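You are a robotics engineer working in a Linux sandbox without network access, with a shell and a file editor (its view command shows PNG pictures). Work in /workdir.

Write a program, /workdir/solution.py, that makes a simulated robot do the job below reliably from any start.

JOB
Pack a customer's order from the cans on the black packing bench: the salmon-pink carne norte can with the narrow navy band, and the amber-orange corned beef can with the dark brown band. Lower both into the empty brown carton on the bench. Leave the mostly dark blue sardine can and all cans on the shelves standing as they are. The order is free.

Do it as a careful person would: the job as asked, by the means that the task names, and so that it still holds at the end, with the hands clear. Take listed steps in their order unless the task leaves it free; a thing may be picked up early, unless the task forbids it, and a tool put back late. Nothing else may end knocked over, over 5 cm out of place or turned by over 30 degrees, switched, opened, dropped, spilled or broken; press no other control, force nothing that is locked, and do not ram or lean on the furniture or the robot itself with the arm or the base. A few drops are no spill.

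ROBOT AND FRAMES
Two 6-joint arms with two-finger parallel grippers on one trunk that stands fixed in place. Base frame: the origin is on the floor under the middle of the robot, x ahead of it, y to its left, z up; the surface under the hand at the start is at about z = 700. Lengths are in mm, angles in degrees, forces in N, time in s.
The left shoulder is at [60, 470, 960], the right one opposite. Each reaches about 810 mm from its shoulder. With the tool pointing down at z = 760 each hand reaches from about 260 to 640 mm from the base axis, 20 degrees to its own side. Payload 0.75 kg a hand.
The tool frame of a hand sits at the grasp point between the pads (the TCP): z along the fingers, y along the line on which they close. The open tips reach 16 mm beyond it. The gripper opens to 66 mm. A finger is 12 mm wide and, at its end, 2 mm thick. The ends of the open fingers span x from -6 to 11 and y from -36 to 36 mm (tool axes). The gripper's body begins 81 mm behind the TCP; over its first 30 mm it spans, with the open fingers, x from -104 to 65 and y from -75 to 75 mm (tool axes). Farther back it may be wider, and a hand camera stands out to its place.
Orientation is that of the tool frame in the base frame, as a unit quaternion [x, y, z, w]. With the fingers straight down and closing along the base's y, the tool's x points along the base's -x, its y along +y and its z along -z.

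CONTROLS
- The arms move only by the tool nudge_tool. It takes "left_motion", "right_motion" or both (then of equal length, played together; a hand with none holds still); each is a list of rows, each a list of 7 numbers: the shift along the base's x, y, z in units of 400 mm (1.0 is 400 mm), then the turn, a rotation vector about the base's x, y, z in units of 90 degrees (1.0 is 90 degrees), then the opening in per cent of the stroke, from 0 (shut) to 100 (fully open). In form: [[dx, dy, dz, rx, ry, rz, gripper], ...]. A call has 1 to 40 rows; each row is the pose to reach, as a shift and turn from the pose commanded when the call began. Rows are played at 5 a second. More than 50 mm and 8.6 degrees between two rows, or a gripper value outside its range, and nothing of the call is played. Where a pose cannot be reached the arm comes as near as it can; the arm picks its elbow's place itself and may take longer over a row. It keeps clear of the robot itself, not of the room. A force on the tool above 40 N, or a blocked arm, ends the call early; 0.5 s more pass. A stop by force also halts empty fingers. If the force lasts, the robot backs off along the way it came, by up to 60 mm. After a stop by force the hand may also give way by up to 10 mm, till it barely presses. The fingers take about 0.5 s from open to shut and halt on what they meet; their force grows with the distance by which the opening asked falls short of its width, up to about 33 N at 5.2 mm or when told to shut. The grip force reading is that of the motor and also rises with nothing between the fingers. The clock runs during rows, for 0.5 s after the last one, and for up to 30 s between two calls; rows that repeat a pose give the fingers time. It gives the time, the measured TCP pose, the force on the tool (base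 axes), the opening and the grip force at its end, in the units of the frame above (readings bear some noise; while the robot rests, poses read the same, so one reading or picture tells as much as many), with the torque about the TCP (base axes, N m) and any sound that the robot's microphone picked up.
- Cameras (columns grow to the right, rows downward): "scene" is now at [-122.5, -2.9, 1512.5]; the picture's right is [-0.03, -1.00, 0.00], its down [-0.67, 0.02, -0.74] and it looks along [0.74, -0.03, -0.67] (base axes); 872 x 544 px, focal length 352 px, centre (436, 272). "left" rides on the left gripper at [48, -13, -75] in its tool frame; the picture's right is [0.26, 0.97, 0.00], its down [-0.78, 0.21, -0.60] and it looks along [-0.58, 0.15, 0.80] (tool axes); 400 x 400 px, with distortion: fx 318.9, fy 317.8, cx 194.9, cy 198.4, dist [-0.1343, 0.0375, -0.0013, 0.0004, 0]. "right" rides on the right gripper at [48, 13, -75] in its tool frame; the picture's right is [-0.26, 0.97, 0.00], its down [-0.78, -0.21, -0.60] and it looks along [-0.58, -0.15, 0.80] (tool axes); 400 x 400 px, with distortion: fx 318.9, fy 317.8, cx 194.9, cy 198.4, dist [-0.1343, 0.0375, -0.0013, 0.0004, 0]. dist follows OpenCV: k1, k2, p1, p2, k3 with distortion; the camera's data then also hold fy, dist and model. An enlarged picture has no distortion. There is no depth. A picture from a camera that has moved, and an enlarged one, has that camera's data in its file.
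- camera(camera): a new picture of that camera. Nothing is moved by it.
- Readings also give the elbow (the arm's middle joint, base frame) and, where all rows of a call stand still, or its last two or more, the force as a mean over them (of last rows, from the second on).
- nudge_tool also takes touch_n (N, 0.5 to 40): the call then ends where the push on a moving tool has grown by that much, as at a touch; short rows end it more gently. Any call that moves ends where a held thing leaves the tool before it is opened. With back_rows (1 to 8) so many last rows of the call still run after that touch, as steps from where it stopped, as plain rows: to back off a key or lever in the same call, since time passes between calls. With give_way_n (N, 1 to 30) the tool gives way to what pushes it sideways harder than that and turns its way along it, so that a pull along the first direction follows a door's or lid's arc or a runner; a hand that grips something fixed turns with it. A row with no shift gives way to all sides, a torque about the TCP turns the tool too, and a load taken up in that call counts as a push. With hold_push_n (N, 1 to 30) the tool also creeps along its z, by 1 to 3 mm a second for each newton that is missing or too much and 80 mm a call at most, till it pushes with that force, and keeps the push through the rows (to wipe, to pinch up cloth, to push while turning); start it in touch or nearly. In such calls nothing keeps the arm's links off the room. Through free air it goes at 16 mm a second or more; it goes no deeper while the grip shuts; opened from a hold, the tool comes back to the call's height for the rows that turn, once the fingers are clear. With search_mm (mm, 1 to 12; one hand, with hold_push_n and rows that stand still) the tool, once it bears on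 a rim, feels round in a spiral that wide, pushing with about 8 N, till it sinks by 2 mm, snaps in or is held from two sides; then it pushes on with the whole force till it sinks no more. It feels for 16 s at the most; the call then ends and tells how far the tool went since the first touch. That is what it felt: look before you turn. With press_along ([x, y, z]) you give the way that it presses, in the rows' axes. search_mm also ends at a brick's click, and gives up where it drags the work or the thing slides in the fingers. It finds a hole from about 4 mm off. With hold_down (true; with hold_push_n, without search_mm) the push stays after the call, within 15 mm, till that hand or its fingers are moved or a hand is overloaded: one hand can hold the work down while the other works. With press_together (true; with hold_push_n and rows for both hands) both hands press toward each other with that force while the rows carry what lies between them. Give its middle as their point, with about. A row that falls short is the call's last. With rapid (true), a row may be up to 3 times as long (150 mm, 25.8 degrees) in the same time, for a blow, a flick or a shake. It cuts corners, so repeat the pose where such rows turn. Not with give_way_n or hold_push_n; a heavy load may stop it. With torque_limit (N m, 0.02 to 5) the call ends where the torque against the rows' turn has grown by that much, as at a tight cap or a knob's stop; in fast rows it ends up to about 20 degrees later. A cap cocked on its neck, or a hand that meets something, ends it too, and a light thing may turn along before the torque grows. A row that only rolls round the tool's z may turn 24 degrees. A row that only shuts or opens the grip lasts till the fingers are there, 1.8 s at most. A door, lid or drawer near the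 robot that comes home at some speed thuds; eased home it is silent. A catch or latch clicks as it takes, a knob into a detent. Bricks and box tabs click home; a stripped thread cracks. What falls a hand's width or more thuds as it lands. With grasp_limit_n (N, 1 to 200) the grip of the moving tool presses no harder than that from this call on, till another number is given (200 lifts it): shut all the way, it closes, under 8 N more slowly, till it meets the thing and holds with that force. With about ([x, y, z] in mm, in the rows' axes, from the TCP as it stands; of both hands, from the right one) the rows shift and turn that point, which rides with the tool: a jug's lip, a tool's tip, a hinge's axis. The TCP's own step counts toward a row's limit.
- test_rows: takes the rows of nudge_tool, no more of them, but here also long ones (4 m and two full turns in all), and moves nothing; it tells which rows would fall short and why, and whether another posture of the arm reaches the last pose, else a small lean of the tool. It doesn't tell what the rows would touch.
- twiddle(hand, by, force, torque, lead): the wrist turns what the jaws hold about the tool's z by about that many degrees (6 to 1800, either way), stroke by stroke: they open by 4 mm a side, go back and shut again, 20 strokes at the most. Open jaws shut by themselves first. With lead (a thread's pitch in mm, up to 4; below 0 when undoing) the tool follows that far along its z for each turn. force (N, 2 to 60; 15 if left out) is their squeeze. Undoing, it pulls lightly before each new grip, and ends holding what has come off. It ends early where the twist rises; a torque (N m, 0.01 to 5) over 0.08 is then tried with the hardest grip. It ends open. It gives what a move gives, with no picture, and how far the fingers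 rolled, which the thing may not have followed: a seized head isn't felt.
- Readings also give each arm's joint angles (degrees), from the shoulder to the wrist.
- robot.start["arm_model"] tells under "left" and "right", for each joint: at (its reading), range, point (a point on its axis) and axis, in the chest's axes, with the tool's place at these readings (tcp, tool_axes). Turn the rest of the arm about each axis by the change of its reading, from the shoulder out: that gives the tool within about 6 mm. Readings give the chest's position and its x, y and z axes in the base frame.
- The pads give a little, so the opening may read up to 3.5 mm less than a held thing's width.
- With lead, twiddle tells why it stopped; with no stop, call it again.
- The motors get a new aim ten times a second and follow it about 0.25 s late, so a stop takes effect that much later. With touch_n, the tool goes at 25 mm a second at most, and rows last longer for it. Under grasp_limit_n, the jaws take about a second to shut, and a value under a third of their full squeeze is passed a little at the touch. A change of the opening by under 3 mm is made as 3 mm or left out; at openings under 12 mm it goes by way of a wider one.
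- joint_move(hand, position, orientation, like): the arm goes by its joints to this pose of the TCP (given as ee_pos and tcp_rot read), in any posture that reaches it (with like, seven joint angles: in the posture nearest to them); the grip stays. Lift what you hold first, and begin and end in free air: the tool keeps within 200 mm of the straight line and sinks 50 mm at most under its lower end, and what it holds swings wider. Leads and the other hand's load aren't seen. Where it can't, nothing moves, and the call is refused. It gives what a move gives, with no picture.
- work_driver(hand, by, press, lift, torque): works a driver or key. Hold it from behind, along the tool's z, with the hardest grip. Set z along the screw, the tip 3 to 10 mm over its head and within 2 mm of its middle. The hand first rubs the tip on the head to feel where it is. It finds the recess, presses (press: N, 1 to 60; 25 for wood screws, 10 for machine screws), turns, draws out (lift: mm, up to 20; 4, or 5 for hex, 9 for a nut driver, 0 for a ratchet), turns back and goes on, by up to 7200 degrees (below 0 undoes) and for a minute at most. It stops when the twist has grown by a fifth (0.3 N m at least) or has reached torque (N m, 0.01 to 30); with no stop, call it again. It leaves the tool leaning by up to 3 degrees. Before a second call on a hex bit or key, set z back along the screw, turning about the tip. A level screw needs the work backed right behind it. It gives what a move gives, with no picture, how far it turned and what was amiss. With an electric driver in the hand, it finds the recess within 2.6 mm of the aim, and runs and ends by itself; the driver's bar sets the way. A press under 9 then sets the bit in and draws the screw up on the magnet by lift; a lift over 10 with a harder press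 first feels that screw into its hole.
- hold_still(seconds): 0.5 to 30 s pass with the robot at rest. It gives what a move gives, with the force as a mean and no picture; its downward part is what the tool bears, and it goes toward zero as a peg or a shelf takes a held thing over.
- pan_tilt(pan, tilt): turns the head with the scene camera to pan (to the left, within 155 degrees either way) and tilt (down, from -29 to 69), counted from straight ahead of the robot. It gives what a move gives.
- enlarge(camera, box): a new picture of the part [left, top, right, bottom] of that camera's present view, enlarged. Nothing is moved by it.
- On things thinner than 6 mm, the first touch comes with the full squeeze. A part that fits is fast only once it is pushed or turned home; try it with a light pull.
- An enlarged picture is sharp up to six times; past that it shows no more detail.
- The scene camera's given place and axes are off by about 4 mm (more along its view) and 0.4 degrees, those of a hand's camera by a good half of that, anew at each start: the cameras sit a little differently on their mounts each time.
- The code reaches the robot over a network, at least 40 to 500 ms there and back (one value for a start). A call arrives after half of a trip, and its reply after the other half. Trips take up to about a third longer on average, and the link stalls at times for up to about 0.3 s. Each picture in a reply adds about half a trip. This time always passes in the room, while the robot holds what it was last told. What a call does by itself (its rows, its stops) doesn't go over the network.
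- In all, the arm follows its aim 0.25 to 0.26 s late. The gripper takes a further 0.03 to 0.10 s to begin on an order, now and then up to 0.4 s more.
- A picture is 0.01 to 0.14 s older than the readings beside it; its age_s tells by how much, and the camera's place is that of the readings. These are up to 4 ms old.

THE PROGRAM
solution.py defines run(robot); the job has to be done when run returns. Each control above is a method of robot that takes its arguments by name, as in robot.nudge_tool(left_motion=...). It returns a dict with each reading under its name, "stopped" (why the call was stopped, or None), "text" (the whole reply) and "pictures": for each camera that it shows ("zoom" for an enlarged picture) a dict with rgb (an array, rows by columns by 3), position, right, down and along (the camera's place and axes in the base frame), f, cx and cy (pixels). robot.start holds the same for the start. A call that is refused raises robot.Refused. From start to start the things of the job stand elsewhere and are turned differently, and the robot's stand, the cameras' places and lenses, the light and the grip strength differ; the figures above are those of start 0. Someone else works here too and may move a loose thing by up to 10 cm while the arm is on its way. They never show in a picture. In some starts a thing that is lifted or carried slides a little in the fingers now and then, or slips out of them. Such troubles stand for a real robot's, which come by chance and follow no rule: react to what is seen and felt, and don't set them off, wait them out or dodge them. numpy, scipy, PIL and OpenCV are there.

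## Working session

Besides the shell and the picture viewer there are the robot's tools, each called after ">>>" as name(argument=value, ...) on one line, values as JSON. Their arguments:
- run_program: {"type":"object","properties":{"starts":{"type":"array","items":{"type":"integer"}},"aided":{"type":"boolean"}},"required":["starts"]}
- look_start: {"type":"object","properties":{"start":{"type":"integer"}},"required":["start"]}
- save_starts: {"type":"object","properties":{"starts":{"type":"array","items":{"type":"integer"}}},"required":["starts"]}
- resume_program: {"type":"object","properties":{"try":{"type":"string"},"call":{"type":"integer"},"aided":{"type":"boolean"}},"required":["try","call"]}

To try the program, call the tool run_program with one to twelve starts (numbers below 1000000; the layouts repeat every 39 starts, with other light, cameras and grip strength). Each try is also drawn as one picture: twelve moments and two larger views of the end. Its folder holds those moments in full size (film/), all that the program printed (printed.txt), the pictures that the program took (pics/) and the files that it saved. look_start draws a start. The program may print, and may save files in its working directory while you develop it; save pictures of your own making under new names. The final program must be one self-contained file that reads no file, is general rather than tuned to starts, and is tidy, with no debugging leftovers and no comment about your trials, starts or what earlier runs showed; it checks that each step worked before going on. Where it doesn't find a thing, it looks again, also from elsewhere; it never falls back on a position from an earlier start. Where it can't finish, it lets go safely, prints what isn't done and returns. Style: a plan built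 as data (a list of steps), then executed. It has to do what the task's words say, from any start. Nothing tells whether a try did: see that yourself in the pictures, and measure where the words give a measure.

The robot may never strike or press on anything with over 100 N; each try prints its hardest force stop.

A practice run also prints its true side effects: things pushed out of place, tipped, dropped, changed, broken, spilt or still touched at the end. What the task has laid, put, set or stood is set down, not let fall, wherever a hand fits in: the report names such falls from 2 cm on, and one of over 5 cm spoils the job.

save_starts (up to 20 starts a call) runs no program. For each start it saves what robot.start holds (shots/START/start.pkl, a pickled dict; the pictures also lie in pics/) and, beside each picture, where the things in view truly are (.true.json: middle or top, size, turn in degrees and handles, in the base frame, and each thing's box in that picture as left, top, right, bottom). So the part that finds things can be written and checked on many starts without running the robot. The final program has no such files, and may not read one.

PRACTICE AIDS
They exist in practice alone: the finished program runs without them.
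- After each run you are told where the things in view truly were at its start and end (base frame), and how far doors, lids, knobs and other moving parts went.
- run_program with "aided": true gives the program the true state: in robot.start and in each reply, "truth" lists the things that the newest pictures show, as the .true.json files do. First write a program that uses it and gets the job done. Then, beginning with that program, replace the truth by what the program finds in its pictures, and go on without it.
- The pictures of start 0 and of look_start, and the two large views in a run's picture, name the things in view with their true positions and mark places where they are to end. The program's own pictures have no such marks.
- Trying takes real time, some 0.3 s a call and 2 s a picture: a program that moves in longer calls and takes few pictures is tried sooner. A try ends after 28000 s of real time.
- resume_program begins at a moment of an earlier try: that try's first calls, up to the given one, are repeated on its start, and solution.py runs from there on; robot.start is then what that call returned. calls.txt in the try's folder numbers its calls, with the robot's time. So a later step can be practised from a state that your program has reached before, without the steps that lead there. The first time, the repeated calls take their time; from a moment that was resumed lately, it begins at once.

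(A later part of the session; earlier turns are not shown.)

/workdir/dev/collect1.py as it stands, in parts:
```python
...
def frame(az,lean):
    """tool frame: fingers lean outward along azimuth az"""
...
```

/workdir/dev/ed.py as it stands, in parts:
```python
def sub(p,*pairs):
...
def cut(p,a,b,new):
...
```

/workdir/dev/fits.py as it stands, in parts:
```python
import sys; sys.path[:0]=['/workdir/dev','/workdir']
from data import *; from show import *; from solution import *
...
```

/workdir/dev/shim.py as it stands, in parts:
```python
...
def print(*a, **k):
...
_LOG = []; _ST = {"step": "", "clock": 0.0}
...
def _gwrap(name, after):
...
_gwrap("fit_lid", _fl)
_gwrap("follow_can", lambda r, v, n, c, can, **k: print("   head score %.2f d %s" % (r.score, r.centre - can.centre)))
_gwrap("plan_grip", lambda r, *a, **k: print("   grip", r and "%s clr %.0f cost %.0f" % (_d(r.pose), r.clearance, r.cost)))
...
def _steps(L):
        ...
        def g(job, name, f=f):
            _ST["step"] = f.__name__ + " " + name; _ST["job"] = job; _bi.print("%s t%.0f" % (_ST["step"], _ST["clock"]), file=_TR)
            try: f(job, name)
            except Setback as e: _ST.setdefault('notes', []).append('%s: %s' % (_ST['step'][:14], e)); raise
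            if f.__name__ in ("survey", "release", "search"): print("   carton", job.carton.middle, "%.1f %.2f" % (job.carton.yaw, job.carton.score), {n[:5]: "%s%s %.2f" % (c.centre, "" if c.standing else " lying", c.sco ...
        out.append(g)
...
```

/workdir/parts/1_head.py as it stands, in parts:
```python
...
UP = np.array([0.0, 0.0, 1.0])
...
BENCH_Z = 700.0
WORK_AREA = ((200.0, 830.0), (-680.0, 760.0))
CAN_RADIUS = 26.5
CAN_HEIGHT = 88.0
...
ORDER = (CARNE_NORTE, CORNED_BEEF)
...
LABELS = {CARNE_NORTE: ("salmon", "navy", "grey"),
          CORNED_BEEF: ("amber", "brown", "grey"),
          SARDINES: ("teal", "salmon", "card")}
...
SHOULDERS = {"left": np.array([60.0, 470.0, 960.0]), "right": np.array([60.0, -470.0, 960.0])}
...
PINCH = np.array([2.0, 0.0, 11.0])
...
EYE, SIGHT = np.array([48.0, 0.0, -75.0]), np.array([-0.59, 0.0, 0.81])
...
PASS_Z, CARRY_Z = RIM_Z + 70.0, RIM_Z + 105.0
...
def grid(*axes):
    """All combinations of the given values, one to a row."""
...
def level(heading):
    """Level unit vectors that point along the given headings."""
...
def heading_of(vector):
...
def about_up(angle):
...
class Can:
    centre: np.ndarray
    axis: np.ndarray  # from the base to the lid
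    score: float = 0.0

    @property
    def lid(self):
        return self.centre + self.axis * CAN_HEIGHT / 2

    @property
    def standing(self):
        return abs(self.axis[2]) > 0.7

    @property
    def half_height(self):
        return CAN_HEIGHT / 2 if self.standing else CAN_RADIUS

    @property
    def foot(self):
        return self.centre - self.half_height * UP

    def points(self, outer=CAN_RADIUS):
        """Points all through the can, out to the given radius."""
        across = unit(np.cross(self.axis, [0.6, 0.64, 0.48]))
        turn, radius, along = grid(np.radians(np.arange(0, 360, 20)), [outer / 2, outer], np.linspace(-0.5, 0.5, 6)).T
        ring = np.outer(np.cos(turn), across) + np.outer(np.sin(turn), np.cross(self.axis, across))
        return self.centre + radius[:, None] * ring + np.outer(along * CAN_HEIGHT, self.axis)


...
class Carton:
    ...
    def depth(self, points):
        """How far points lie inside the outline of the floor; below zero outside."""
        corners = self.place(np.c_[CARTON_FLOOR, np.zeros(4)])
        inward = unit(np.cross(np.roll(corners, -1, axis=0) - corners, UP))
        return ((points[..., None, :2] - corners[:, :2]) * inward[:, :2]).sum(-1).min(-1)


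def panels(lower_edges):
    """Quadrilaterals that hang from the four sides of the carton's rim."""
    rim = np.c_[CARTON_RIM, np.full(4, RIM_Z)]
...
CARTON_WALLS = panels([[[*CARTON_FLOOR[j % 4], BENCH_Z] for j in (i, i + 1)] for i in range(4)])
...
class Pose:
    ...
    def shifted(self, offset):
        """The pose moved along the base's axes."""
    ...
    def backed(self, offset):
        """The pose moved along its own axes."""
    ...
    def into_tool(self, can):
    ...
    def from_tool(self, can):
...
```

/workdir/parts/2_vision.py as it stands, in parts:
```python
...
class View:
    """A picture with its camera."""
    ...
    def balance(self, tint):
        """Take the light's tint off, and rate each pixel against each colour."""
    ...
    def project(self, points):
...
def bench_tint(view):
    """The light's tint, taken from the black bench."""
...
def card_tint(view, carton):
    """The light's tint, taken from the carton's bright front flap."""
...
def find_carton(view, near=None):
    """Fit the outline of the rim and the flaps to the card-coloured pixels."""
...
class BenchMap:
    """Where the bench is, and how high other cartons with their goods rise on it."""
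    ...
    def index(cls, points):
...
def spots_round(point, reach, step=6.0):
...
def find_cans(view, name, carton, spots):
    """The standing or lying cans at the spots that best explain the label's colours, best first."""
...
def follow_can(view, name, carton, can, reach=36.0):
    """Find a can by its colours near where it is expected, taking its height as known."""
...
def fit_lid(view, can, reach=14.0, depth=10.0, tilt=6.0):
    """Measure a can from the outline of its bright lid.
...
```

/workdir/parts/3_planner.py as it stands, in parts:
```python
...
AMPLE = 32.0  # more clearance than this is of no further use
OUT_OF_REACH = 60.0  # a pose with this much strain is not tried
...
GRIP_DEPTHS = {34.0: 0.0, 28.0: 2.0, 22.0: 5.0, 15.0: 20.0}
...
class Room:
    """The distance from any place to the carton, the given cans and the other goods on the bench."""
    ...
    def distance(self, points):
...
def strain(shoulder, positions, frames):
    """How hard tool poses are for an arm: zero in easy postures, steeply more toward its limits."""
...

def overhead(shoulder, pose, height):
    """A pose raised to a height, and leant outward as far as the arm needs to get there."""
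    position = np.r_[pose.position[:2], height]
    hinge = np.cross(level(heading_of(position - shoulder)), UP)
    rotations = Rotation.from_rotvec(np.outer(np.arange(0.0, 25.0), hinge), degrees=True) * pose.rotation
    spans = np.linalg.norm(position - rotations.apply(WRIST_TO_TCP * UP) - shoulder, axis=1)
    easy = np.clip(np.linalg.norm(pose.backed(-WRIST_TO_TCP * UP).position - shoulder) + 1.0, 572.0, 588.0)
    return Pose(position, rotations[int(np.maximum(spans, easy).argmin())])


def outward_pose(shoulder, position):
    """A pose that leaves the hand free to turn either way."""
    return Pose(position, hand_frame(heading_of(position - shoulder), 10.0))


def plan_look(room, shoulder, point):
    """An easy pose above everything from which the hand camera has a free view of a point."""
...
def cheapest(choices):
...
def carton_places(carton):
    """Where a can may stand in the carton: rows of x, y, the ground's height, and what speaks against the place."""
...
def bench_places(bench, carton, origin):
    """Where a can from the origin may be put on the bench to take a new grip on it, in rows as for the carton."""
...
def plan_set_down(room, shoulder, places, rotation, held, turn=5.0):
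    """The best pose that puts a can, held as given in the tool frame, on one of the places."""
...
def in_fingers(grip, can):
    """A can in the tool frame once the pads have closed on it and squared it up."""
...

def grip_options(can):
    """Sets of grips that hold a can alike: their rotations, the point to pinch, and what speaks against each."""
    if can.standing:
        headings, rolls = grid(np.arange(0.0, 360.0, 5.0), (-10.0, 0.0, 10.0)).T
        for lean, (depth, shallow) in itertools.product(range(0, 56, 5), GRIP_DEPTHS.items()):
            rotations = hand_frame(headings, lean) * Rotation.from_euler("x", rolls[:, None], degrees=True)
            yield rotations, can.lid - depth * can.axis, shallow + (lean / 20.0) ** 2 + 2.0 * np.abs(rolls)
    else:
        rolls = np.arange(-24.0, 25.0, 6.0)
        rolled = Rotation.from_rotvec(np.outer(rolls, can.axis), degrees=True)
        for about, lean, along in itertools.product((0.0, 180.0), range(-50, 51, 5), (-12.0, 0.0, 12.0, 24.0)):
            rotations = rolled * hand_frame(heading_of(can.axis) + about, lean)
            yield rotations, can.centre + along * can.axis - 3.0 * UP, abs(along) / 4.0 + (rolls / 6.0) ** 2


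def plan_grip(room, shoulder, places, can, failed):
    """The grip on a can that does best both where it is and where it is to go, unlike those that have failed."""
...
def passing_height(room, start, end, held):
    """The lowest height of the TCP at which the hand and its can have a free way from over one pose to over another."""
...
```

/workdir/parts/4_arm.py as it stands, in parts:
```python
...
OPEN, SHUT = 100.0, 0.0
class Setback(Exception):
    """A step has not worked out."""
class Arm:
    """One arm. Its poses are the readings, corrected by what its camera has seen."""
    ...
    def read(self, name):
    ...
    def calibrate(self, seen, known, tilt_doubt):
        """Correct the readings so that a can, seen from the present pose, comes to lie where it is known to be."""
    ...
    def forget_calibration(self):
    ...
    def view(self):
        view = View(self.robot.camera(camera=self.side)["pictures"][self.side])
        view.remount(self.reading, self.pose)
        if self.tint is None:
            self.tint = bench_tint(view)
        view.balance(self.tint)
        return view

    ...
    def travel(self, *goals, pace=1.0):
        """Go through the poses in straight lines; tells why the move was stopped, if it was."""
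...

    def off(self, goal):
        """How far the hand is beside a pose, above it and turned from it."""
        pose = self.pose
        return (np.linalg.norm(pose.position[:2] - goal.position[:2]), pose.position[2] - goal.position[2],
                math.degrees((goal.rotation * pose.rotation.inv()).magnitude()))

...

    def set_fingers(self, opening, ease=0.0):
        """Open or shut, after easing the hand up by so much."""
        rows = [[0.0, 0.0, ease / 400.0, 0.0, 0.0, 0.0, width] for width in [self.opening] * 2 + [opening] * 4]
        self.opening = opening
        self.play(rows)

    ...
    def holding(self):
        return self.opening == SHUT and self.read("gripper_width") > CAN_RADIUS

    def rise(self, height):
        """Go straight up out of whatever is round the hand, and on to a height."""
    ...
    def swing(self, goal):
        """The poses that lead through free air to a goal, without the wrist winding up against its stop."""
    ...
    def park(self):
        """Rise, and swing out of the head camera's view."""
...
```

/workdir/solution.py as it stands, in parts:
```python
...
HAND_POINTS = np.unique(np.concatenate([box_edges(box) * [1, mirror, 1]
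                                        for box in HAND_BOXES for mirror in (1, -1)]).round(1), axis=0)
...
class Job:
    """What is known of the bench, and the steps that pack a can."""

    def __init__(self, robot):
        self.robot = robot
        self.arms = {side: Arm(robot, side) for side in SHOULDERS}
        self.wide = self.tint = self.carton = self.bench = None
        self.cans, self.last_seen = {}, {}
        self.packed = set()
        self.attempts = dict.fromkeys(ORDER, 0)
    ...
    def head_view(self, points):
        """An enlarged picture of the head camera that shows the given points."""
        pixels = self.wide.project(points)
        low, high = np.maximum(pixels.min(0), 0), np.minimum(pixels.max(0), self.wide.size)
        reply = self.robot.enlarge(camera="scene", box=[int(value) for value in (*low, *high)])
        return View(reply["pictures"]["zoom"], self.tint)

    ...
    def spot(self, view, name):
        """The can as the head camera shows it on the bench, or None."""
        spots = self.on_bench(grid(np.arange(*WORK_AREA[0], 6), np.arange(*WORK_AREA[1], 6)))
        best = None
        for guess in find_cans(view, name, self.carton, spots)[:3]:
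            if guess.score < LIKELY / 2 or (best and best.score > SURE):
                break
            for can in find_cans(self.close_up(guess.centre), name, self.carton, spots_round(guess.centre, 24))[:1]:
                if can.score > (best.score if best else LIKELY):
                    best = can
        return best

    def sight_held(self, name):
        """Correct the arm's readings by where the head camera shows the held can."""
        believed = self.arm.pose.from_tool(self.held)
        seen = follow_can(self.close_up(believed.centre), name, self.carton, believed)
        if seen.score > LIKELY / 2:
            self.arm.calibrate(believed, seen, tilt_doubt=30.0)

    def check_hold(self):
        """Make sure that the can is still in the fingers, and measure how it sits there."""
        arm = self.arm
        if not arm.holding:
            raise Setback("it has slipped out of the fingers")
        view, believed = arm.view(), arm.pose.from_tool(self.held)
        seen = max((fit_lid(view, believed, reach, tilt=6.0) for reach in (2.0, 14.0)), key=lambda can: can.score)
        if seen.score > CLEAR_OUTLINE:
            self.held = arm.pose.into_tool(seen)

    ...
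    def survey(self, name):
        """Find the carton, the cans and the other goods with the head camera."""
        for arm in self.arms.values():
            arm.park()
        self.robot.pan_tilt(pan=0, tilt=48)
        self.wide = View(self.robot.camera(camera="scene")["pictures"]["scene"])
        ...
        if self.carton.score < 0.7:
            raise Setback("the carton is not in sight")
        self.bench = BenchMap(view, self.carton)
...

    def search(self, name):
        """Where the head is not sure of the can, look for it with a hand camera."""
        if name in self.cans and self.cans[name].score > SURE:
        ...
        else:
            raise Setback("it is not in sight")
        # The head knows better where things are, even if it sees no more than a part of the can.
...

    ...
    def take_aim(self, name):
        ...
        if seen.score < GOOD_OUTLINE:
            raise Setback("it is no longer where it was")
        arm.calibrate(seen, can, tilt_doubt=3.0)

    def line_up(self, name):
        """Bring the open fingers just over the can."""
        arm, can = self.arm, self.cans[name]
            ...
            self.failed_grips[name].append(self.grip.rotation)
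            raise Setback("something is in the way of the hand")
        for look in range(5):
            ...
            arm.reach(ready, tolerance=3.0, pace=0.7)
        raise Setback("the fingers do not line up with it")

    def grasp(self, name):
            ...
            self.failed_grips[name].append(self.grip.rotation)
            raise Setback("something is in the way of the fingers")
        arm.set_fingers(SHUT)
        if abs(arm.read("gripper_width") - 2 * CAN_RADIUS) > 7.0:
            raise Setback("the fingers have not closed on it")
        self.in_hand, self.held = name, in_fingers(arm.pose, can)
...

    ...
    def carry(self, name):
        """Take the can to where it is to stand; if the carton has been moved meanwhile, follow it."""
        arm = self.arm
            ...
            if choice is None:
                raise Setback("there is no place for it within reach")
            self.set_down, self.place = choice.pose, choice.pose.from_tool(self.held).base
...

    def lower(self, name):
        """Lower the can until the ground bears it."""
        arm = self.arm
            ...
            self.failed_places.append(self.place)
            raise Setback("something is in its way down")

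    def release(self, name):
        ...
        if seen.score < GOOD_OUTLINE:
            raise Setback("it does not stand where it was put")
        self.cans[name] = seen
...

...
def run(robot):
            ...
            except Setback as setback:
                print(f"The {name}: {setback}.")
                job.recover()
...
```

```bash
cd /workdir; cat dev/ed.py; mkdir -p /tmp/parts_v2; cp parts/* /tmp/parts_v2/
cat > parts/5_job.py <<'EOF'
# --------------------------------------------------------------------- the job

SURE, LIKELY = 0.4, 0.22  # scores at which a label is taken as found, or as worth a closer look
GOOD_OUTLINE, CLEAR_OUTLINE = 0.5, 0.75  # shares of a lid's outline
GOOD_CARTON = 0.7
BENCH_VIEW = grid([250, 800], [-520, 560], [BENCH_Z])
# What the carton hides from the head, in the carton's frame.
BLIND_SPOTS = np.array([[140.0, 200.0, 760.0], [150.0, -190.0, 760.0], [150.0, 0.0, 760.0]])


class Job:
    """What is known of the bench, and the steps that pack a can."""

    def __init__(self, robot):
        self.robot = robot
        self.arms = {side: Arm(robot, side) for side in SHOULDERS}
        self.wide = self.tint = self.carton = self.bench = None
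        self.cans, self.last_seen, self.packed = {}, {}, set()
        self.tried_grips, self.blocked_places = [], []
        # The arm at work, its grip, the can in its tool frame, and how and where that is to be put down.
        self.arm = self.grip = self.held = self.set_down = self.place = None

    def room(self, name):
        return Room(self.bench, self.carton, [can for other, can in self.cans.items() if other != name])

    def places(self, room, can):
        """Where a can may go next. One that lies has to be stood up on the bench first."""
        places = bench_places(self.bench, self.carton, can.centre)
        if can.standing:
            places = np.r_[carton_places(self.carton), places]
        for place in self.blocked_places:
            places[:, 3] += np.maximum(40.0 - np.linalg.norm(places[:, :2] - place[:2], axis=1), 0.0)
        return places[room.distance(places[:, :3] + CAN_HEIGHT / 2 * UP) >= AMPLE]

    def take(self, arm):
        if self.arm and self.arm is not arm:
            self.arm.park()
        arm.forget_calibration()
        self.arm = arm

    def move_carton(self, carton):
        """Take a new place for the carton, and for what stands in it."""
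        for name in self.packed:
            inside = about_up(-self.carton.yaw).apply(self.cans[name].centre - [*self.carton.middle, 0.0])
            self.cans[name].centre = carton.place(inside)
        self.carton = carton

    # Looking.

    def head_view(self, points):
        """An enlarged picture of the head camera that shows the given points."""
        pixels = self.wide.project(points)
        low, high = np.maximum(pixels.min(0), 0), np.minimum(pixels.max(0), self.wide.size)
        reply = self.robot.enlarge(camera="scene", box=[int(value) for value in (*low, *high)])
        return View(reply["pictures"]["zoom"], self.tint)

    def close_up(self, point):
        return self.head_view(point + grid([-70, 70], [-120, 120], [-70, 70]))

    def hand_view(self, name, point):
        """A picture of a point from above, by the nearest hand."""
        arm = min(self.arms.values(), key=lambda arm: np.linalg.norm(arm.shoulder - point))
        self.take(arm)
        arm.reach(*arm.swing(plan_look(self.room(name), arm.shoulder, point)), tolerance=40.0)
        return arm.view()

    def on_bench(self, spots):
        return spots[self.bench.free[BenchMap.index(spots)] & (self.carton.depth(spots) < -20.0)]

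    def spot(self, view, name):
        """The can as the head camera shows it on the bench, or None."""
        spots = self.on_bench(grid(np.arange(*WORK_AREA[0], 6), np.arange(*WORK_AREA[1], 6)))
        best = None
        for guess in find_cans(view, name, self.carton, spots)[:3]:
            if guess.score < LIKELY / 2 or (best and best.score > SURE):
                break
            for can in find_cans(self.close_up(guess.centre), name, self.carton, spots_round(guess.centre, 24))[:1]:
                if can.score > (best.score if best else LIKELY):
                    best = can
        return best

    def measure(self, name, reach, depth, tilt=6.0, outline=GOOD_OUTLINE):
        """The can on the bench as the hand camera shows it, no more than reach from where it was."""
        view, can = self.arm.view(), self.cans[name]
        if can.standing:
            seen, least = fit_lid(view, can, reach, depth, tilt), outline
        else:
            seen, least = follow_can(view, name, self.carton, can), LIKELY
        if seen.score < least or np.linalg.norm(seen.centre - can.centre) > reach + 2.0 * depth:
            raise Setback("it is no longer where it was")
        return seen

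    def sight_held(self, name):
        """Correct the arm's readings by where the head camera shows the held can."""
        believed = self.arm.pose.from_tool(self.held)
        seen = follow_can(self.close_up(believed.centre), name, self.carton, believed)
        if seen.score > LIKELY / 2:
            self.arm.calibrate(believed, seen, tilt_doubt=30.0)

    def check_hold(self):
        """Make sure that the can is still in the fingers and, where its lid shows, measure how it sits there."""
        arm = self.arm
        if not arm.holding:
            raise Setback("it has slipped out of the fingers")
        if (EYE - self.held.lid) @ self.held.axis > 10.0:
            seen = fit_lid(arm.view(), arm.pose.from_tool(self.held), reach=8.0)
            if seen.score > CLEAR_OUTLINE:
                self.held = arm.pose.into_tool(seen)

    # The steps that fetch a can.

    def survey(self, name):
        """Find the carton, the cans and the other goods with the head camera."""
        for arm in self.arms.values():
            arm.park()
        self.robot.pan_tilt(pan=0, tilt=48)
        self.wide = View(self.robot.camera(camera="scene")["pictures"]["scene"])
        self.tint = bench_tint(self.wide)
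        view = self.head_view(BENCH_VIEW)
        rough = find_carton(view)
        self.tint = card_tint(view, rough)
        view.balance(self.tint)
        carton = find_carton(view, rough)
        if carton.score < GOOD_CARTON:
            raise Setback("the carton is not in sight")
        self.move_carton(carton)
        self.bench = BenchMap(view, carton)
        for other in sorted(LABELS.keys() - self.packed):
            self.cans.pop(other, None)
            can = self.spot(view, other)
            if can:
                self.cans[other], self.last_seen[other] = can, can.centre

    def search(self, name):
        """Where the head is not sure of the can, look for it with a hand camera."""
        if name in self.cans and self.cans[name].score > SURE:
            return
        points = list(self.carton.place(BLIND_SPOTS))
        if name in self.last_seen:
            points.sort(key=lambda point: np.linalg.norm(point - self.last_seen[name]))
        if name in self.cans:
            points.insert(0, self.cans.pop(name).lid)
        for point in points:
            found = find_cans(self.hand_view(name, point), name, self.carton, self.on_bench(spots_round(point, 120)))
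            if found and found[0].score > LIKELY:
                break
        else:
            raise Setback("it is not in sight")
        # The head knows better where things are, even if it sees no more than a part of the can.
        self.arm.park()
        seen = follow_can(self.close_up(found[0].centre), name, self.carton, found[0], reach=30.0)
        self.cans[name] = seen if seen.score > LIKELY / 4 else found[0]

    def choose_grip(self, name):
        """Pick an arm and a grip, unlike those that have failed on the can in this very place."""
        can, room = self.cans[name], self.room(name)
        failed = [rotation for centre, rotation in self.tried_grips if np.linalg.norm(centre - can.centre) < 15.0]
        places = self.places(room, can)
        grips = {side: plan_grip(room, shoulder, places, can, failed) for side, shoulder in SHOULDERS.items()}
        best = cheapest(grips.values())
        if best is None or best.clearance <= 0.0:
            raise Setback("no hand can get round it")
        self.take(next(self.arms[side] for side, grip in grips.items() if grip is best))
        self.grip = best.pose
        self.tried_grips.append((can.centre, best.pose.rotation))

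    def take_aim(self, name):
        """Look along the grip from above everything, to learn from the lid how far off the arm is in this posture."""
        arm, can = self.arm, self.cans[name]
        if can.standing:
            behind = (PASS_Z - 15.0 - self.grip.position[2]) / self.grip.rotation.apply(UP)[2]
            aim = overhead(arm.shoulder, self.grip.backed([30.0, 0.0, behind]), PASS_Z - 15.0)
            arm.reach(*arm.swing(aim), tolerance=12.0)
            arm.calibrate(self.measure(name, reach=40.0, depth=10.0), can, tilt_doubt=3.0)

    def line_up(self, name):
        """Bring the open fingers just over the can."""
        arm, can = self.arm, self.cans[name]
        # A little to the camera's side, so that the whole lid is in its picture.
        ready = self.grip.backed([8.0, 0.0, 0.0])
        ready = ready.shifted((can.centre[2] + can.half_height + 37.0 - ready.position[2]) * way_up(self.grip, can))
        arm.reach(*arm.swing(overhead(arm.shoulder, ready, PASS_Z - 20.0)))
        if arm.sink(ready, step=30.0) > 15.0:
            raise Setback("something is in the way of the hand")
        for look in range(5):
            seen = self.measure(name, reach=20.0, depth=8.0)
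            arm.calibrate(seen, can, tilt_doubt=0.8 if can.standing else 2.0)
            if look and np.linalg.norm(seen.lid - can.lid) < 3.0:
                return
            arm.reach(ready, tolerance=3.0, pace=0.7)
        raise Setback("the fingers do not line up with it")

    def grasp(self, name):
        arm, can = self.arm, self.cans[name]
        arm.sink(self.grip, step=13.0, way=way_up(self.grip, can))
        self.measure(name, reach=8.0, depth=6.0, tilt=2.0, outline=GOOD_OUTLINE / 2)
        least_depth = min(GRIP_DEPTHS) - 3.0 if can.standing else CAN_RADIUS - 4.0
        if can.centre[2] + can.half_height - arm.pose.backed(PINCH).position[2] < least_depth:
            raise Setback("something is in the way of the fingers")
        arm.set_fingers(SHUT)
        if abs(arm.read("gripper_width") - 2 * CAN_RADIUS) > 7.0:
            raise Setback("the fingers have not closed on it")
        self.held = in_fingers(arm.pose, can)
        self.check_hold()
        self.tried_grips.clear()

    # The steps that deliver it.

    def lift(self, name):
        """Lift the can over the carton's rim or, if it is only to be turned, clear of the bench."""
        self.arm.rise(CARRY_Z if self.cans[name].standing else self.grip.position[2] + 70.0)
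        self.check_hold()

    def carry(self, name):
        """Choose where the can is to go, and take it there."""
        arm, room = self.arm, self.room(name)
        choice = plan_set_down(room, arm.shoulder, self.places(room, self.cans[name]), self.grip.rotation, self.held)
        if choice is None:
            raise Setback("there is no place for it within reach")
        self.set_down, self.place = choice.pose, choice.pose.from_tool(self.held)
        if self.carton.holds(self.place):
            hover, height = self.set_down.shifted(-25.0 * level(self.carton.yaw)), CARRY_Z
        else:
            hover = self.set_down
            height = max(passing_height(room, arm.pose, hover, self.held), arm.pose.position[2])
        arm.reach(overhead(arm.shoulder, arm.pose, height), tolerance=15.0, pace=0.6)
        arm.reach(overhead(arm.shoulder, hover, height), tolerance=10.0, pace=0.7)
        self.check_hold()

    def enter(self, name):
        """See that the carton is still in its place, and bring the can in through its opening."""
        if not self.carton.holds(self.place):
            return
        carton = find_carton(self.head_view(BENCH_VIEW), self.carton)
        if carton.score > GOOD_CARTON and np.abs(carton.place(CARTON_WALLS) - self.carton.place(CARTON_WALLS)).max() > 8.0:
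            self.move_carton(carton)
            raise Setback("the carton has been moved")
        self.sight_held(name)
        entry = self.set_down.shifted(100.0 * UP)
        self.arm.reach(entry.shifted(35.0 * UP - 25.0 * level(self.carton.yaw)), entry, tolerance=5.0, pace=0.5)
        self.check_hold()
        self.sight_held(name)

    def lower(self, name):
        """Lower the can until the ground bears it."""
        arm = self.arm
        short = arm.touch_down(self.set_down.shifted((self.place.centre - self.set_down.from_tool(self.held).centre) * UP))
        self.check_hold()
        if short > 15.0 and arm.pose.from_tool(self.held).centre[2] > self.place.centre[2] + 15.0:
            self.blocked_places.append(self.place.centre)
            raise Setback("something is in its way down")

    def release(self, name):
        """Open the fingers, and take the hand out of the way."""
        arm = self.arm
        centre = np.r_[arm.pose.from_tool(self.held).centre[:2], self.place.centre[2]]
        self.cans[name], self.last_seen[name], self.held = replace(self.place, centre=centre), centre, None
        arm.set_fingers(OPEN, ease=6.0)
        arm.reach(arm.pose.shifted(45.0 * UP), tolerance=15.0, pace=0.4)
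        arm.park()

    def inspect(self, name):
        """See that the can stands in the carton: with the head camera or, failing that, from above."""
        self.packed.discard(name)
        can = self.cans.get(name)
        if can is None or not self.carton.holds(can):
            raise Setback("it is still on the bench")
        seen = fit_lid(self.close_up(can.centre), can)
        if seen.score > CLEAR_OUTLINE:
            self.cans[name] = replace(can, centre=np.r_[seen.lid[:2], can.centre[2]])
        else:
            seen = fit_lid(self.hand_view(name, can.lid), can, reach=40.0)
            self.arm.park()
            if seen.score < GOOD_OUTLINE:
                raise Setback("it does not stand where it was put")
        self.packed.add(name)

    # When a step has failed.

    @property
    def carrying(self):
        return self.held is not None and self.arm.holding

    def let_go(self):
        """Put a can that is still held back where it came from, and take the open hand out of the way."""
        arm = self.arm
        if self.carrying:
            arm.rise(CARRY_Z)
            arm.travel(overhead(arm.shoulder, self.grip, CARRY_Z), pace=0.7)
            arm.touch_down(self.grip)
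        self.held = None
        if arm:
            arm.set_fingers(OPEN)
            arm.park()


# -------------------------------------------------------------------- the plan

FETCH = (Job.survey, Job.search, Job.choose_grip, Job.take_aim, Job.line_up, Job.grasp)
DELIVER = (Job.lift, Job.carry, Job.enter, Job.lower, Job.release, Job.inspect)
ATTEMPTS = 10  # for each can


def build_plan():
    """Pack one can after the other, and see at the end that the earlier ones still stand in the carton."""
    return ([(step, name) for name in ORDER for step in FETCH + DELIVER]
            + [(Job.inspect, name) for name in ORDER[:-1]])


def mend_plan(plan, job, name, attempts_left):
    """The rest of the plan after a setback, with the can's steps taken anew as long as attempts are left."""
    if attempts_left > 0 and job.carrying:
        steps = DELIVER
    else:
        job.let_go()
        steps = FETCH + DELIVER if attempts_left > 0 else ()
    return [(step, name) for step in steps] + list(itertools.dropwhile(lambda entry: entry[1] == name, plan))


def run(robot):
    job, plan = Job(robot), build_plan()
    attempts_left = dict.fromkeys(ORDER, ATTEMPTS)
    while plan:
        step, name = plan.pop(0)
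        try:
            step(job, name)
        except (Setback, robot.Refused) as setback:
            print(f"The {name}: {setback}.")
            attempts_left[name] -= 1
            plan = mend_plan(plan, job, name, attempts_left[name])
    for name in ORDER:
        print(f"The {name} stands in the carton." if name in job.packed else f"NOT DONE: the {name} is not packed.")
EOF
cat > /tmp/e1.py <<'EOF'
import sys; sys.path.insert(0,'/workdir/dev')
from ed import *
sub('1_head.py',('''        return ((points[..., None, :2] - corners[:, :2]) * inward[:, :2]).sum(-1).min(-1)
''','''        return ((points[..., None, :2] - corners[:, :2]) * inward[:, :2]).sum(-1).min(-1)

    def holds(self, can):
        return self.depth(can.centre) > 0.0
'''),('''    @property
    def foot(self):
        return self.centre - self.half_height * UP

''',''))
cut('3_planner.py','def overhead(','def outward_pose','''def overhead(shoulder, pose, height):
    """A pose raised to a height, and leant outward as far as the arm needs to get there."""
    position, leans = np.r_[pose.position[:2], height], np.arange(0.0, 41.0)
    hinge = np.cross(level(heading_of(position - shoulder)), UP)
    rotations = Rotation.from_rotvec(np.outer(leans, hinge), degrees=True) * pose.rotation
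    accepted = min(strain(shoulder, pose.position[None], pose.rotation.as_matrix()[None])[0], OUT_OF_REACH)
    costs = np.maximum(strain(shoulder, position[None], rotations.as_matrix()), accepted) + 4.0 * leans
    return Pose(position, rotations[int(costs.argmin())])


''')
sub('3_planner.py',('def grip_options(can):','''def way_up(grip, can):
    """The step, for each millimetre of height, that takes the open fingers off a can without touching it."""
    if can.standing:
        return UP
    closing = grip.rotation.apply([0.0, 1.0, 0.0])
    return (UP - closing[2] * closing) / (1.0 - closing[2] ** 2)


def grip_options(can):'''))
cut('4_arm.py','    def off(self','    def set_fingers','''    def off(self, goal, way=UP):
        """How far the hand is beside the way up from a pose, above that pose and turned from it."""
        pose = self.pose
        offset = pose.position - goal.position
        return (np.linalg.norm(offset - offset[2] * way), offset[2],
                math.degrees((goal.rotation * pose.rotation.inv()).magnitude()))

    def steer(self, goal, rise, way=UP):
        """One short move onto the way up from a pose. Small turns are left out: they only stir up the joints' friction."""
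        height = self.pose.position[2] + rise
        target = overhead(self.shoulder, goal.shifted((height - goal.position[2]) * (way - UP)), height)
        return self.travel(target if self.off(target)[2] > 2.5 else Pose(target.position, self.pose.rotation))

    def reach(self, *goals, tolerance=6.0, pace=1.0):
        """Go through free air to the last pose, and make up for how far the soft joints trail."""
        stopped = self.travel(*goals, pace=pace)
        for _ in range(5):
            beside, above, turn = self.off(goals[-1])
            if stopped or (beside < tolerance and abs(above) < 9.0 and turn < 4.0):
                break
            stopped = self.steer(goals[-1], -above if abs(above) > 6.0 else 0.0)
        beside, above, _ = self.off(goals[-1])
        if stopped or math.hypot(beside, above) > tolerance + 15.0:
            raise Setback(f"the {self.side} arm did not get where it was sent")

    def sink(self, goal, step, way=UP):
        """Go down in short steps, to a pose or till something bears the hand; tells how far above the pose it ends.

        The force reading is mostly friction, so it counts only where the hand has stopped following.
        """
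        limit = 14.0
        for _ in range(30):
            beside, above, _ = self.off(goal, way)
            if above < 2.0 and beside < 3.0:
                break
            drop = np.clip(above, 0.0, step if beside < 4.0 else 2.0)
            stopped = self.steer(goal, -drop, way)
            push = self.read("ft_force")[2]
            if drop > 3.0 and above - self.off(goal)[1] > 0.7 * drop:
                limit = push + 4.0
            elif stopped or push > limit:
                break
        return self.off(goal)[1]

    def touch_down(self, goal):
        """Feel for the ground that should bear the held can at a pose; tells how far above the pose it was met."""
        if self.sink(goal.shifted(14.0 * UP), step=18.0) < 6.0:
            self.sink(goal.shifted(-25.0 * UP), step=5.0)
        return self.off(goal)[1]

''')
EOF
python /tmp/e1.py; tail -c 300 parts/4_arm.py | cat -A | tail -5; tail -c 100 parts/2_vision.py | cat -A | tail -3
```

```text
def sub(p,*pairs):
    p='/workdir/parts/'+p; s=open(p).read()
    for a,b in pairs:
        assert a in s,a
        s=s.replace(a,b)
    open(p,'w').write(s)
def cut(p,a,b,new):
    p='/workdir/parts/'+p; s=open(p).read(); i=s.index(a); j=s.index(b,i) if b else len(s)
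    open(p,'w').write(s[:i]+new+s[j:])
        self.rise(PASS_Z + 10.0)$
        if np.linalg.norm(self.pose.position - rest.position) > 60.0:$
            self.travel(*self.swing(rest))$
$
$
:]).apply(can.axis)$
    return Can(can.lid + fit[:3] @ shifts - axis * CAN_HEIGHT / 2, axis, found)$
```

```bash
cd /workdir; python - <<'EOF'
s=open('dev/shim.py').read()
s=s.replace('''_gwrap("follow_can", lambda r, v, n, c, can, **k: print("   head score %.2f d %s" % (r.score, r.centre - can.centre)))''',
'''def _fc(r, v, n, c, can, **k):
    print("   follow score %.2f d %s dhead %.0f" % (r.score, r.centre - can.centre, (heading_of(r.axis) - heading_of(can.axis) + 180) % 360 - 180)); _LOG.append((_ST["step"], "follow", None, (v.position, v.axes, can.centre, can.axis, r.centre, r.axis, r.score)))
_gwrap("follow_can", _fc)''')
s=s.replace('''"" if c.standing else " lying"''','''"" if c.standing else " lying %.0f" % heading_of(c.axis)''')
open('dev/shim.py','w').write(s)
EOF
cat > dev/drop.py <<'EOF'


# ---- development only: topple each can once at its first lift
_rng = np.random.default_rng(); _dropped = set()
def _toppling(step):
    def g(job, name):
        if name not in _dropped and job.cans[name].standing:
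            _dropped.add(name); arm = job.arm
            arm.travel(arm.pose.shifted(50 * UP), pace=0.6)
            for _ in range(40):
                p = arm.pose; held = job.held
                R = Rotation.from_rotvec(_rng.uniform(28, 42) * level(np.float64(_rng.uniform(0, 360))), degrees=True) * p.rotation
                goal = Pose(p.from_tool(held).centre + 10 * UP - R.apply(held.centre), R)
                pts = goal.position + R.apply(np.r_[HAND_POINTS, held.points()])
                if strain(arm.shoulder, goal.position[None], R.as_matrix()[None])[0] < 50 and job.room(name).distance(pts).min() > 10: break
            else: goal = arm.pose
            arm.travel(goal, pace=0.7); arm.set_fingers(OPEN); job.robot.hold_still(seconds=2)
            raise Setback("toppled for practice")
        step(job, name)
    return g
DELIVER = (_toppling(DELIVER[0]),) + DELIVER[1:]
EOF
cat > build.sh <<'EOF'
cd /workdir; cat parts/[0-9]*.py > solution.py
[ "$1" = dev ] && cat dev/shim.py >> solution.py
[ -n "$2" ] && cat dev/$2.py >> solution.py
python -c "import solution"
EOF
sh build.sh dev; cat dev/t15.py | head -50; cat dev/show.py
```

```text
import sys,time; sys.path[:0]=['dev','.']
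from t5 import *
rng=np.random.default_rng(int(sys.argv[1]))
for s in (2,11,3,18,1,9):
  v,c,B=setup(s); sard=Can(np.r_[c.middle+[114,460],744],UP)
  for side in ('left','right')*2:
    room=Room(B,c,[sard]); sh=SHOULDERS[side]
    while 1:
        rel=np.array([rng.uniform(20,200),rng.uniform(200,400)]) if side=='left' else np.array([rng.uniform(20,250),rng.uniform(-355,-220)])
        a=rng.uniform(-180,180); k=Can(np.r_[c.middle+rel,726.5],level(np.array(a)))
        if room.distance(k.points()).min()>0: break
    out='%2d %s rel %s lid %4.0f:'%(s,side[0],rel.round(),a); t0=time.time()
    for step in range(3):
        P=bench_places(B,c,k.centre); P=P[room.distance(P[:,:3]+44*UP)>=AMPLE]; g=plan_grip(room,sh,P,k,[])
        if g is None: out+=' NONE'; break
        h=in_fingers(g.pose,k); d=plan_set_down(room,sh,P,g.pose.rotation,h); k=d.pose.from_tool(h); M=g.pose.rotation.as_matrix()
        out+=' | l%.0f r%.0f clr%.0f c%.0f ->%s %s clr%.0f z%.0f'%(np.degrees(np.arctan2(-M[2,0],-M[2,2])),np.degrees(np.arcsin(M[2,1])),g.clearance,g.cost-d.cost,'up' if k.standing else 'lie',(k.centre[:2]-c.middle).round(),d.clearance,passing_height(room,g.pose,d.pose,h))
        if c.depth(k.centre)>0 or k.standing: break
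    print(out,'%.0fs'%(time.time()-t0))
import sys,pickle,numpy as np,cv2
from PIL import Image
def logs(run): return pickle.load(open(f'/workdir/runs/{run}/log.pkl','rb'))
def tile(ims,cols,out,h=None):
    if h: ims=[np.array(Image.fromarray(i).resize((round(i.shape[1]*h/i.shape[0]),h),Image.LANCZOS)) for i in ims]
    rows=[np.hstack(ims[i:i+cols]) for i in range(0,len(ims),cols)]; w=max(r.shape[1] for r in rows)
    Image.fromarray(np.vstack([np.pad(r,((0,0),(0,w-r.shape[1]),(0,0))) for r in rows])).save(out)
if __name__=='__main__':
    run,kind,steps,cols,h=sys.argv[1:6]; ims=[]
    for st,n,k,r in logs(run):
        if n==kind and any(x in st for x in steps.split(',')):
            im=list(r['pictures'].values())[0]['rgb'].copy(); cv2.putText(im,st[:14],(4,im.shape[0]-8),0,.6,(0,255,0),2); ims.append(im)
    tile(ims[:int(sys.argv[6]) if len(sys.argv)>6 else 99],int(cols),'/workdir/pics/'+('a' if kind=='camera' else 'b')+'.png',int(h))
```

>>> run_program(starts=[13], aided=true)

```text
start 13: the program ran to its end; ended at 191 s after 126 calls; force stops 0; side effects: none; picture: runs/011_start13/film.png
truly, at the start (base frame, mm): carne norte can middle [581.0, 206.0, 744.0], turned 163.0 degrees; can carton top [436.0, -26.0, 704.0], turned -90.0 degrees; corned beef can middle [549.0, -282.0, 744.0], turned 176.0 degrees; can carton front flap middle [317.0, -34.0, 833.0], turned to 252.0 degrees (shut 0.0, open 130.0); can carton right flap middle [440.0, -217.0, 838.0], turned to 232.0 degrees (shut 0.0, open 130.0); can carton left flap middle [411.0, 162.0, 833.0], turned to 245.0 degrees (shut 0.0, open 130.0); can carton back flap middle [524.0, -6.0, 835.0], turned to 245.0 degrees (shut 0.0, open 130.0); can carton middle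 [414.0, -40.0, 786.0], turned -90.0 degrees
truly, at the end (base frame, mm): carne norte can middle [440.0, 32.0, 748.0], turned 154.0 degrees; can carton top [437.0, -26.0, 704.0], turned -90.0 degrees; corned beef can middle [466.0, -91.0, 748.0], turned 95.0 degrees
truly, parts that move: can carton front flap turns from 0 (shut) to 130 (open) degrees: 252 at the start, 252 to 252 on the way, 252 at the end; can carton right flap turns from 0 (shut) to 130 (open) degrees: 232 at the start, 232 to 232 on the way, 232 at the end; can carton left flap turns from 0 (shut) to 130 (open) degrees: 245 at the start, 245 to 245 on the way, 245 at the end; can carton back flap turns from 0 (shut) to 130 (open) degrees: 245 at the start, 245 to 245 on the way, 245 at the end; snack carton front flap turns from 0 (shut) to 130 (open) degrees: 250 at the start, 250 to 250 on the way, 250 at the end; snack carton right flap turns from 0 (shut) to 130 (open) degrees: 184 at the start, 184 to 184 on the way, 184 at the end; snack carton left flap turns from 0 (shut) to 130 (open) degrees: 250 at the start, 250 to 250 on the way, 250 at the end
The carne norte can: it is no longer where it was.
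The carne norte can stands in the carton.
The corned beef can stands in the carton.
```

```bash
cd /workdir; sh build.sh dev drop; grep -n "" runs/010_start13/calls.txt | sed -n 1,6p; grep -c "" runs/010_start13/calls.txt; grep -n "slipped\|left the tool\|^lift\|^survey" runs/010_start13/trace.txt | head -20
```

```text
1:1 4.7 s nudge_tool
2:2 9.0 s nudge_tool
3:3 10.4 s pan_tilt
4:4 10.7 s camera
5:5 11.2 s enlarge
6:6 12.5 s enlarge
154
1:survey carne norte can t0
34:lift carne norte can t40
35:   t43.7 go [585. 204. 978.] az-65 l24 r0 err [  -1.8    0.9 -101.8] F [-0.4 -0.3 -0.4] w 0.0/26  stopped in row 9 (left hand): the held thing left the tool; the comman
36:The carne norte can: it has slipped out of the fingers.
40:survey carne norte can t53
47:survey carne norte can t62
54:survey carne norte can t72
61:survey carne norte can t82
68:survey carne norte can t91
75:survey corned beef can t101
108:lift corned beef can t135
109:   t138.9 go [ 551. -284.  978.] az85 l20 r0 err [ -4.1   0.3 -72.1] F [2.7 0.2 0.1] w 0.0/24  stopped in row 11 (right hand): the held thing left the tool; the comm
110:The corned beef can: it has slipped out of the fingers.
114:survey corned beef can t148
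124:survey corned beef can t166
134:survey corned beef can t185
144:survey corned beef can t204
154:survey corned beef can t223
```

>>> run_program(starts=[2], aided=true)

```text
start 2: the program ran to its end; ended at 292 s after 174 calls; force stops 0; side effects: none; picture: runs/012_start2/film.png
truly, at the start (base frame, mm): carne norte can middle [525.0, 224.0, 744.0], turned -93.0 degrees; can carton top [436.0, -26.0, 704.0], turned -90.0 degrees; corned beef can middle [637.0, -336.0, 744.0], turned -92.0 degrees; can carton front flap middle [317.0, -34.0, 833.0], turned to 252.0 degrees (shut 0.0, open 130.0); can carton right flap middle [440.0, -217.0, 838.0], turned to 232.0 degrees (shut 0.0, open 130.0); can carton left flap middle [411.0, 162.0, 833.0], turned to 245.0 degrees (shut 0.0, open 130.0); can carton back flap middle [524.0, -6.0, 835.0], turned to 245.0 degrees (shut 0.0, open 130.0); can carton middle [414.0, -40.0, 786.0], turned -90.0 degrees
truly, at the end (base frame, mm): carne norte can middle [450.0, 28.0, 748.0], turned -23.0 degrees; can carton top [437.0, -26.0, 704.0], turned -90.0 degrees; corned beef can middle [444.0, -86.0, 748.0], turned -101.0 degrees
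truly, parts that move: can carton front flap turns from 0 (shut) to 130 (open) degrees: 252 at the start, 252 to 252 on the way, 252 at the end; can carton right flap turns from 0 (shut) to 130 (open) degrees: 232 at the start, 232 to 232 on the way, 232 at the end; can carton left flap turns from 0 (shut) to 130 (open) degrees: 245 at the start, 245 to 245 on the way, 245 at the end; can carton back flap turns from 0 (shut) to 130 (open) degrees: 245 at the start, 245 to 245.1 on the way, 245.1 at the end; snack carton front flap turns from 0 (shut) to 130 (open) degrees: 250 at the start, 250 to 250 on the way, 250 at the end; snack carton left flap turns from 0 (shut) to 130 (open) degrees: 250 at the start, 250 to 250 on the way, 250 at the end; snack carton right flap turns from 0 (shut) to 130 (open) degrees: 184 at the start, 184 to 184 on the way, 184 at the end
The carne norte can: toppled for practice.
The corned beef can: toppled for practice.
The carne norte can stands in the carton.
The corned beef can stands in the carton.
```

```bash
cd /workdir; grep -v "^   t[0-9]" runs/012_start2/trace.txt | grep -A1 "^survey" | cut -c1-220; grep -n "" runs/010_start13/calls.txt | awk '$2>40 && $2<50'; sh build.sh dev
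```

```text
survey carne norte can t0
   carton [428.5 -32. ] -0.5 1.29 {'carne': '[514. 219. 744.] 0.63', 'corne': '[ 629. -343.  744.] 0.61', 'sardi': '[536.5 423.5 744. ] 0.49'}
--
survey carne norte can t70
   carton [428.5 -32. ] -0.5 1.28 {'carne': '[496. 228. 744.] 0.66', 'corne': '[ 629. -343.  744.] 0.61', 'sardi': '[536.5 423.5 744. ] 0.49'}
--
survey corned beef can t155
   carton [428.5 -32. ] -0.5 1.29 {'carne': '[445.1  23.8 748. ] 0.92', 'corne': '[ 629. -343.  744.] 0.61', 'sardi': '[536.5 423.5 744. ] 0.49'}
--
survey corned beef can t209
   carton [428.5 -32. ] -0.5 1.29 {'carne': '[445.1  23.8 748. ] 0.92', 'corne': '[ 645.5 -328.5  744. ] 0.61', 'sardi': '[536.5 423.5 744. ] 0.49'}
25:25 40.2 s nudge_tool
26:26 40.5 s camera
27:27 43.7 s nudge_tool
28:28 46.0 s nudge_tool
29:29 48.2 s nudge_tool
```

>>> resume_program(try="010_start13", call=28, aided=true)

```text
start 13: the program ran to its end; ended at 900 s after 489 calls; force stops 0; side effects: can top was dropped, not set down; corned beef can was let fall 10 cm into its place; picture: runs/013_start13/film.png
truly, at the start (base frame, mm): carne norte can middle [581.0, 206.0, 744.0], turned 163.0 degrees; can carton top [436.0, -26.0, 704.0], turned -90.0 degrees; corned beef can middle [549.0, -282.0, 744.0], turned 176.0 degrees; can carton front flap middle [317.0, -34.0, 833.0], turned to 252.0 degrees (shut 0.0, open 130.0); can carton right flap middle [440.0, -217.0, 838.0], turned to 232.0 degrees (shut 0.0, open 130.0); can carton left flap middle [411.0, 162.0, 833.0], turned to 245.0 degrees (shut 0.0, open 130.0); can carton back flap middle [524.0, -6.0, 835.0], turned to 245.0 degrees (shut 0.0, open 130.0); can carton middle [414.0, -40.0, 786.0], turned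 -90.0 degrees
truly, at the end (base frame, mm): carne norte can middle [434.0, 428.0, 727.0], turned -10.0 degrees; corned beef can middle [476.0, -310.0, 727.0], turned 113.0 degrees
truly, parts that move: can carton front flap turns from 0 (shut) to 130 (open) degrees: 252 at the start, 252 to 252 on the way, 252 at the end; can carton right flap turns from 0 (shut) to 130 (open) degrees: 232 at the start, 232 to 232 on the way, 232 at the end; can carton left flap turns from 0 (shut) to 130 (open) degrees: 245 at the start, 245 to 248.4 on the way, 248.4 at the end; can carton back flap turns from 0 (shut) to 130 (open) degrees: 245 at the start, 245 to 245.1 on the way, 245.1 at the end; snack carton front flap turns from 0 (shut) to 130 (open) degrees: 250 at the start, 250 to 250 on the way, 250 at the end; snack carton right flap turns from 0 (shut) to 130 (open) degrees: 184 at the start, 184 to 184 on the way, 184 at the end; snack carton left flap turns from 0 (shut) to 130 (open) degrees: 250 at the start, 250 to 250 on the way, 250 at the end
The carne norte can: the left arm did not get where it was sent.
The carne norte can: it is no longer where it was.
The carne norte can: it is still on the bench.
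The carne norte can: it is no longer where it was.
The carne norte can: something is in its way down.
The carne norte can: something is in its way down.
The carne norte can: something is in its way down.
The carne norte can: something is in its way down.
The carne norte can: something is in its way down.
The carne norte can: something is in its way down.
The corned beef can: it has slipped out of the fingers.
The corned beef can: it is no longer where it was.
The corned beef can: it is no longer where it was.
The corned beef can: it is no longer where it was.
The corned beef can: it is no longer where it was.
The corned beef can: it is no longer where it was.
The corned beef can: it is no longer where it was.
The corned beef can: it is no longer where it was.
The corned beef can: it is no longer where it was.
The corned beef can: it is not in sight.
The carne norte can: it is still on the bench.
NOT DONE: the carne norte can is not packed.
NOT DONE: the corned beef can is not packed.
```

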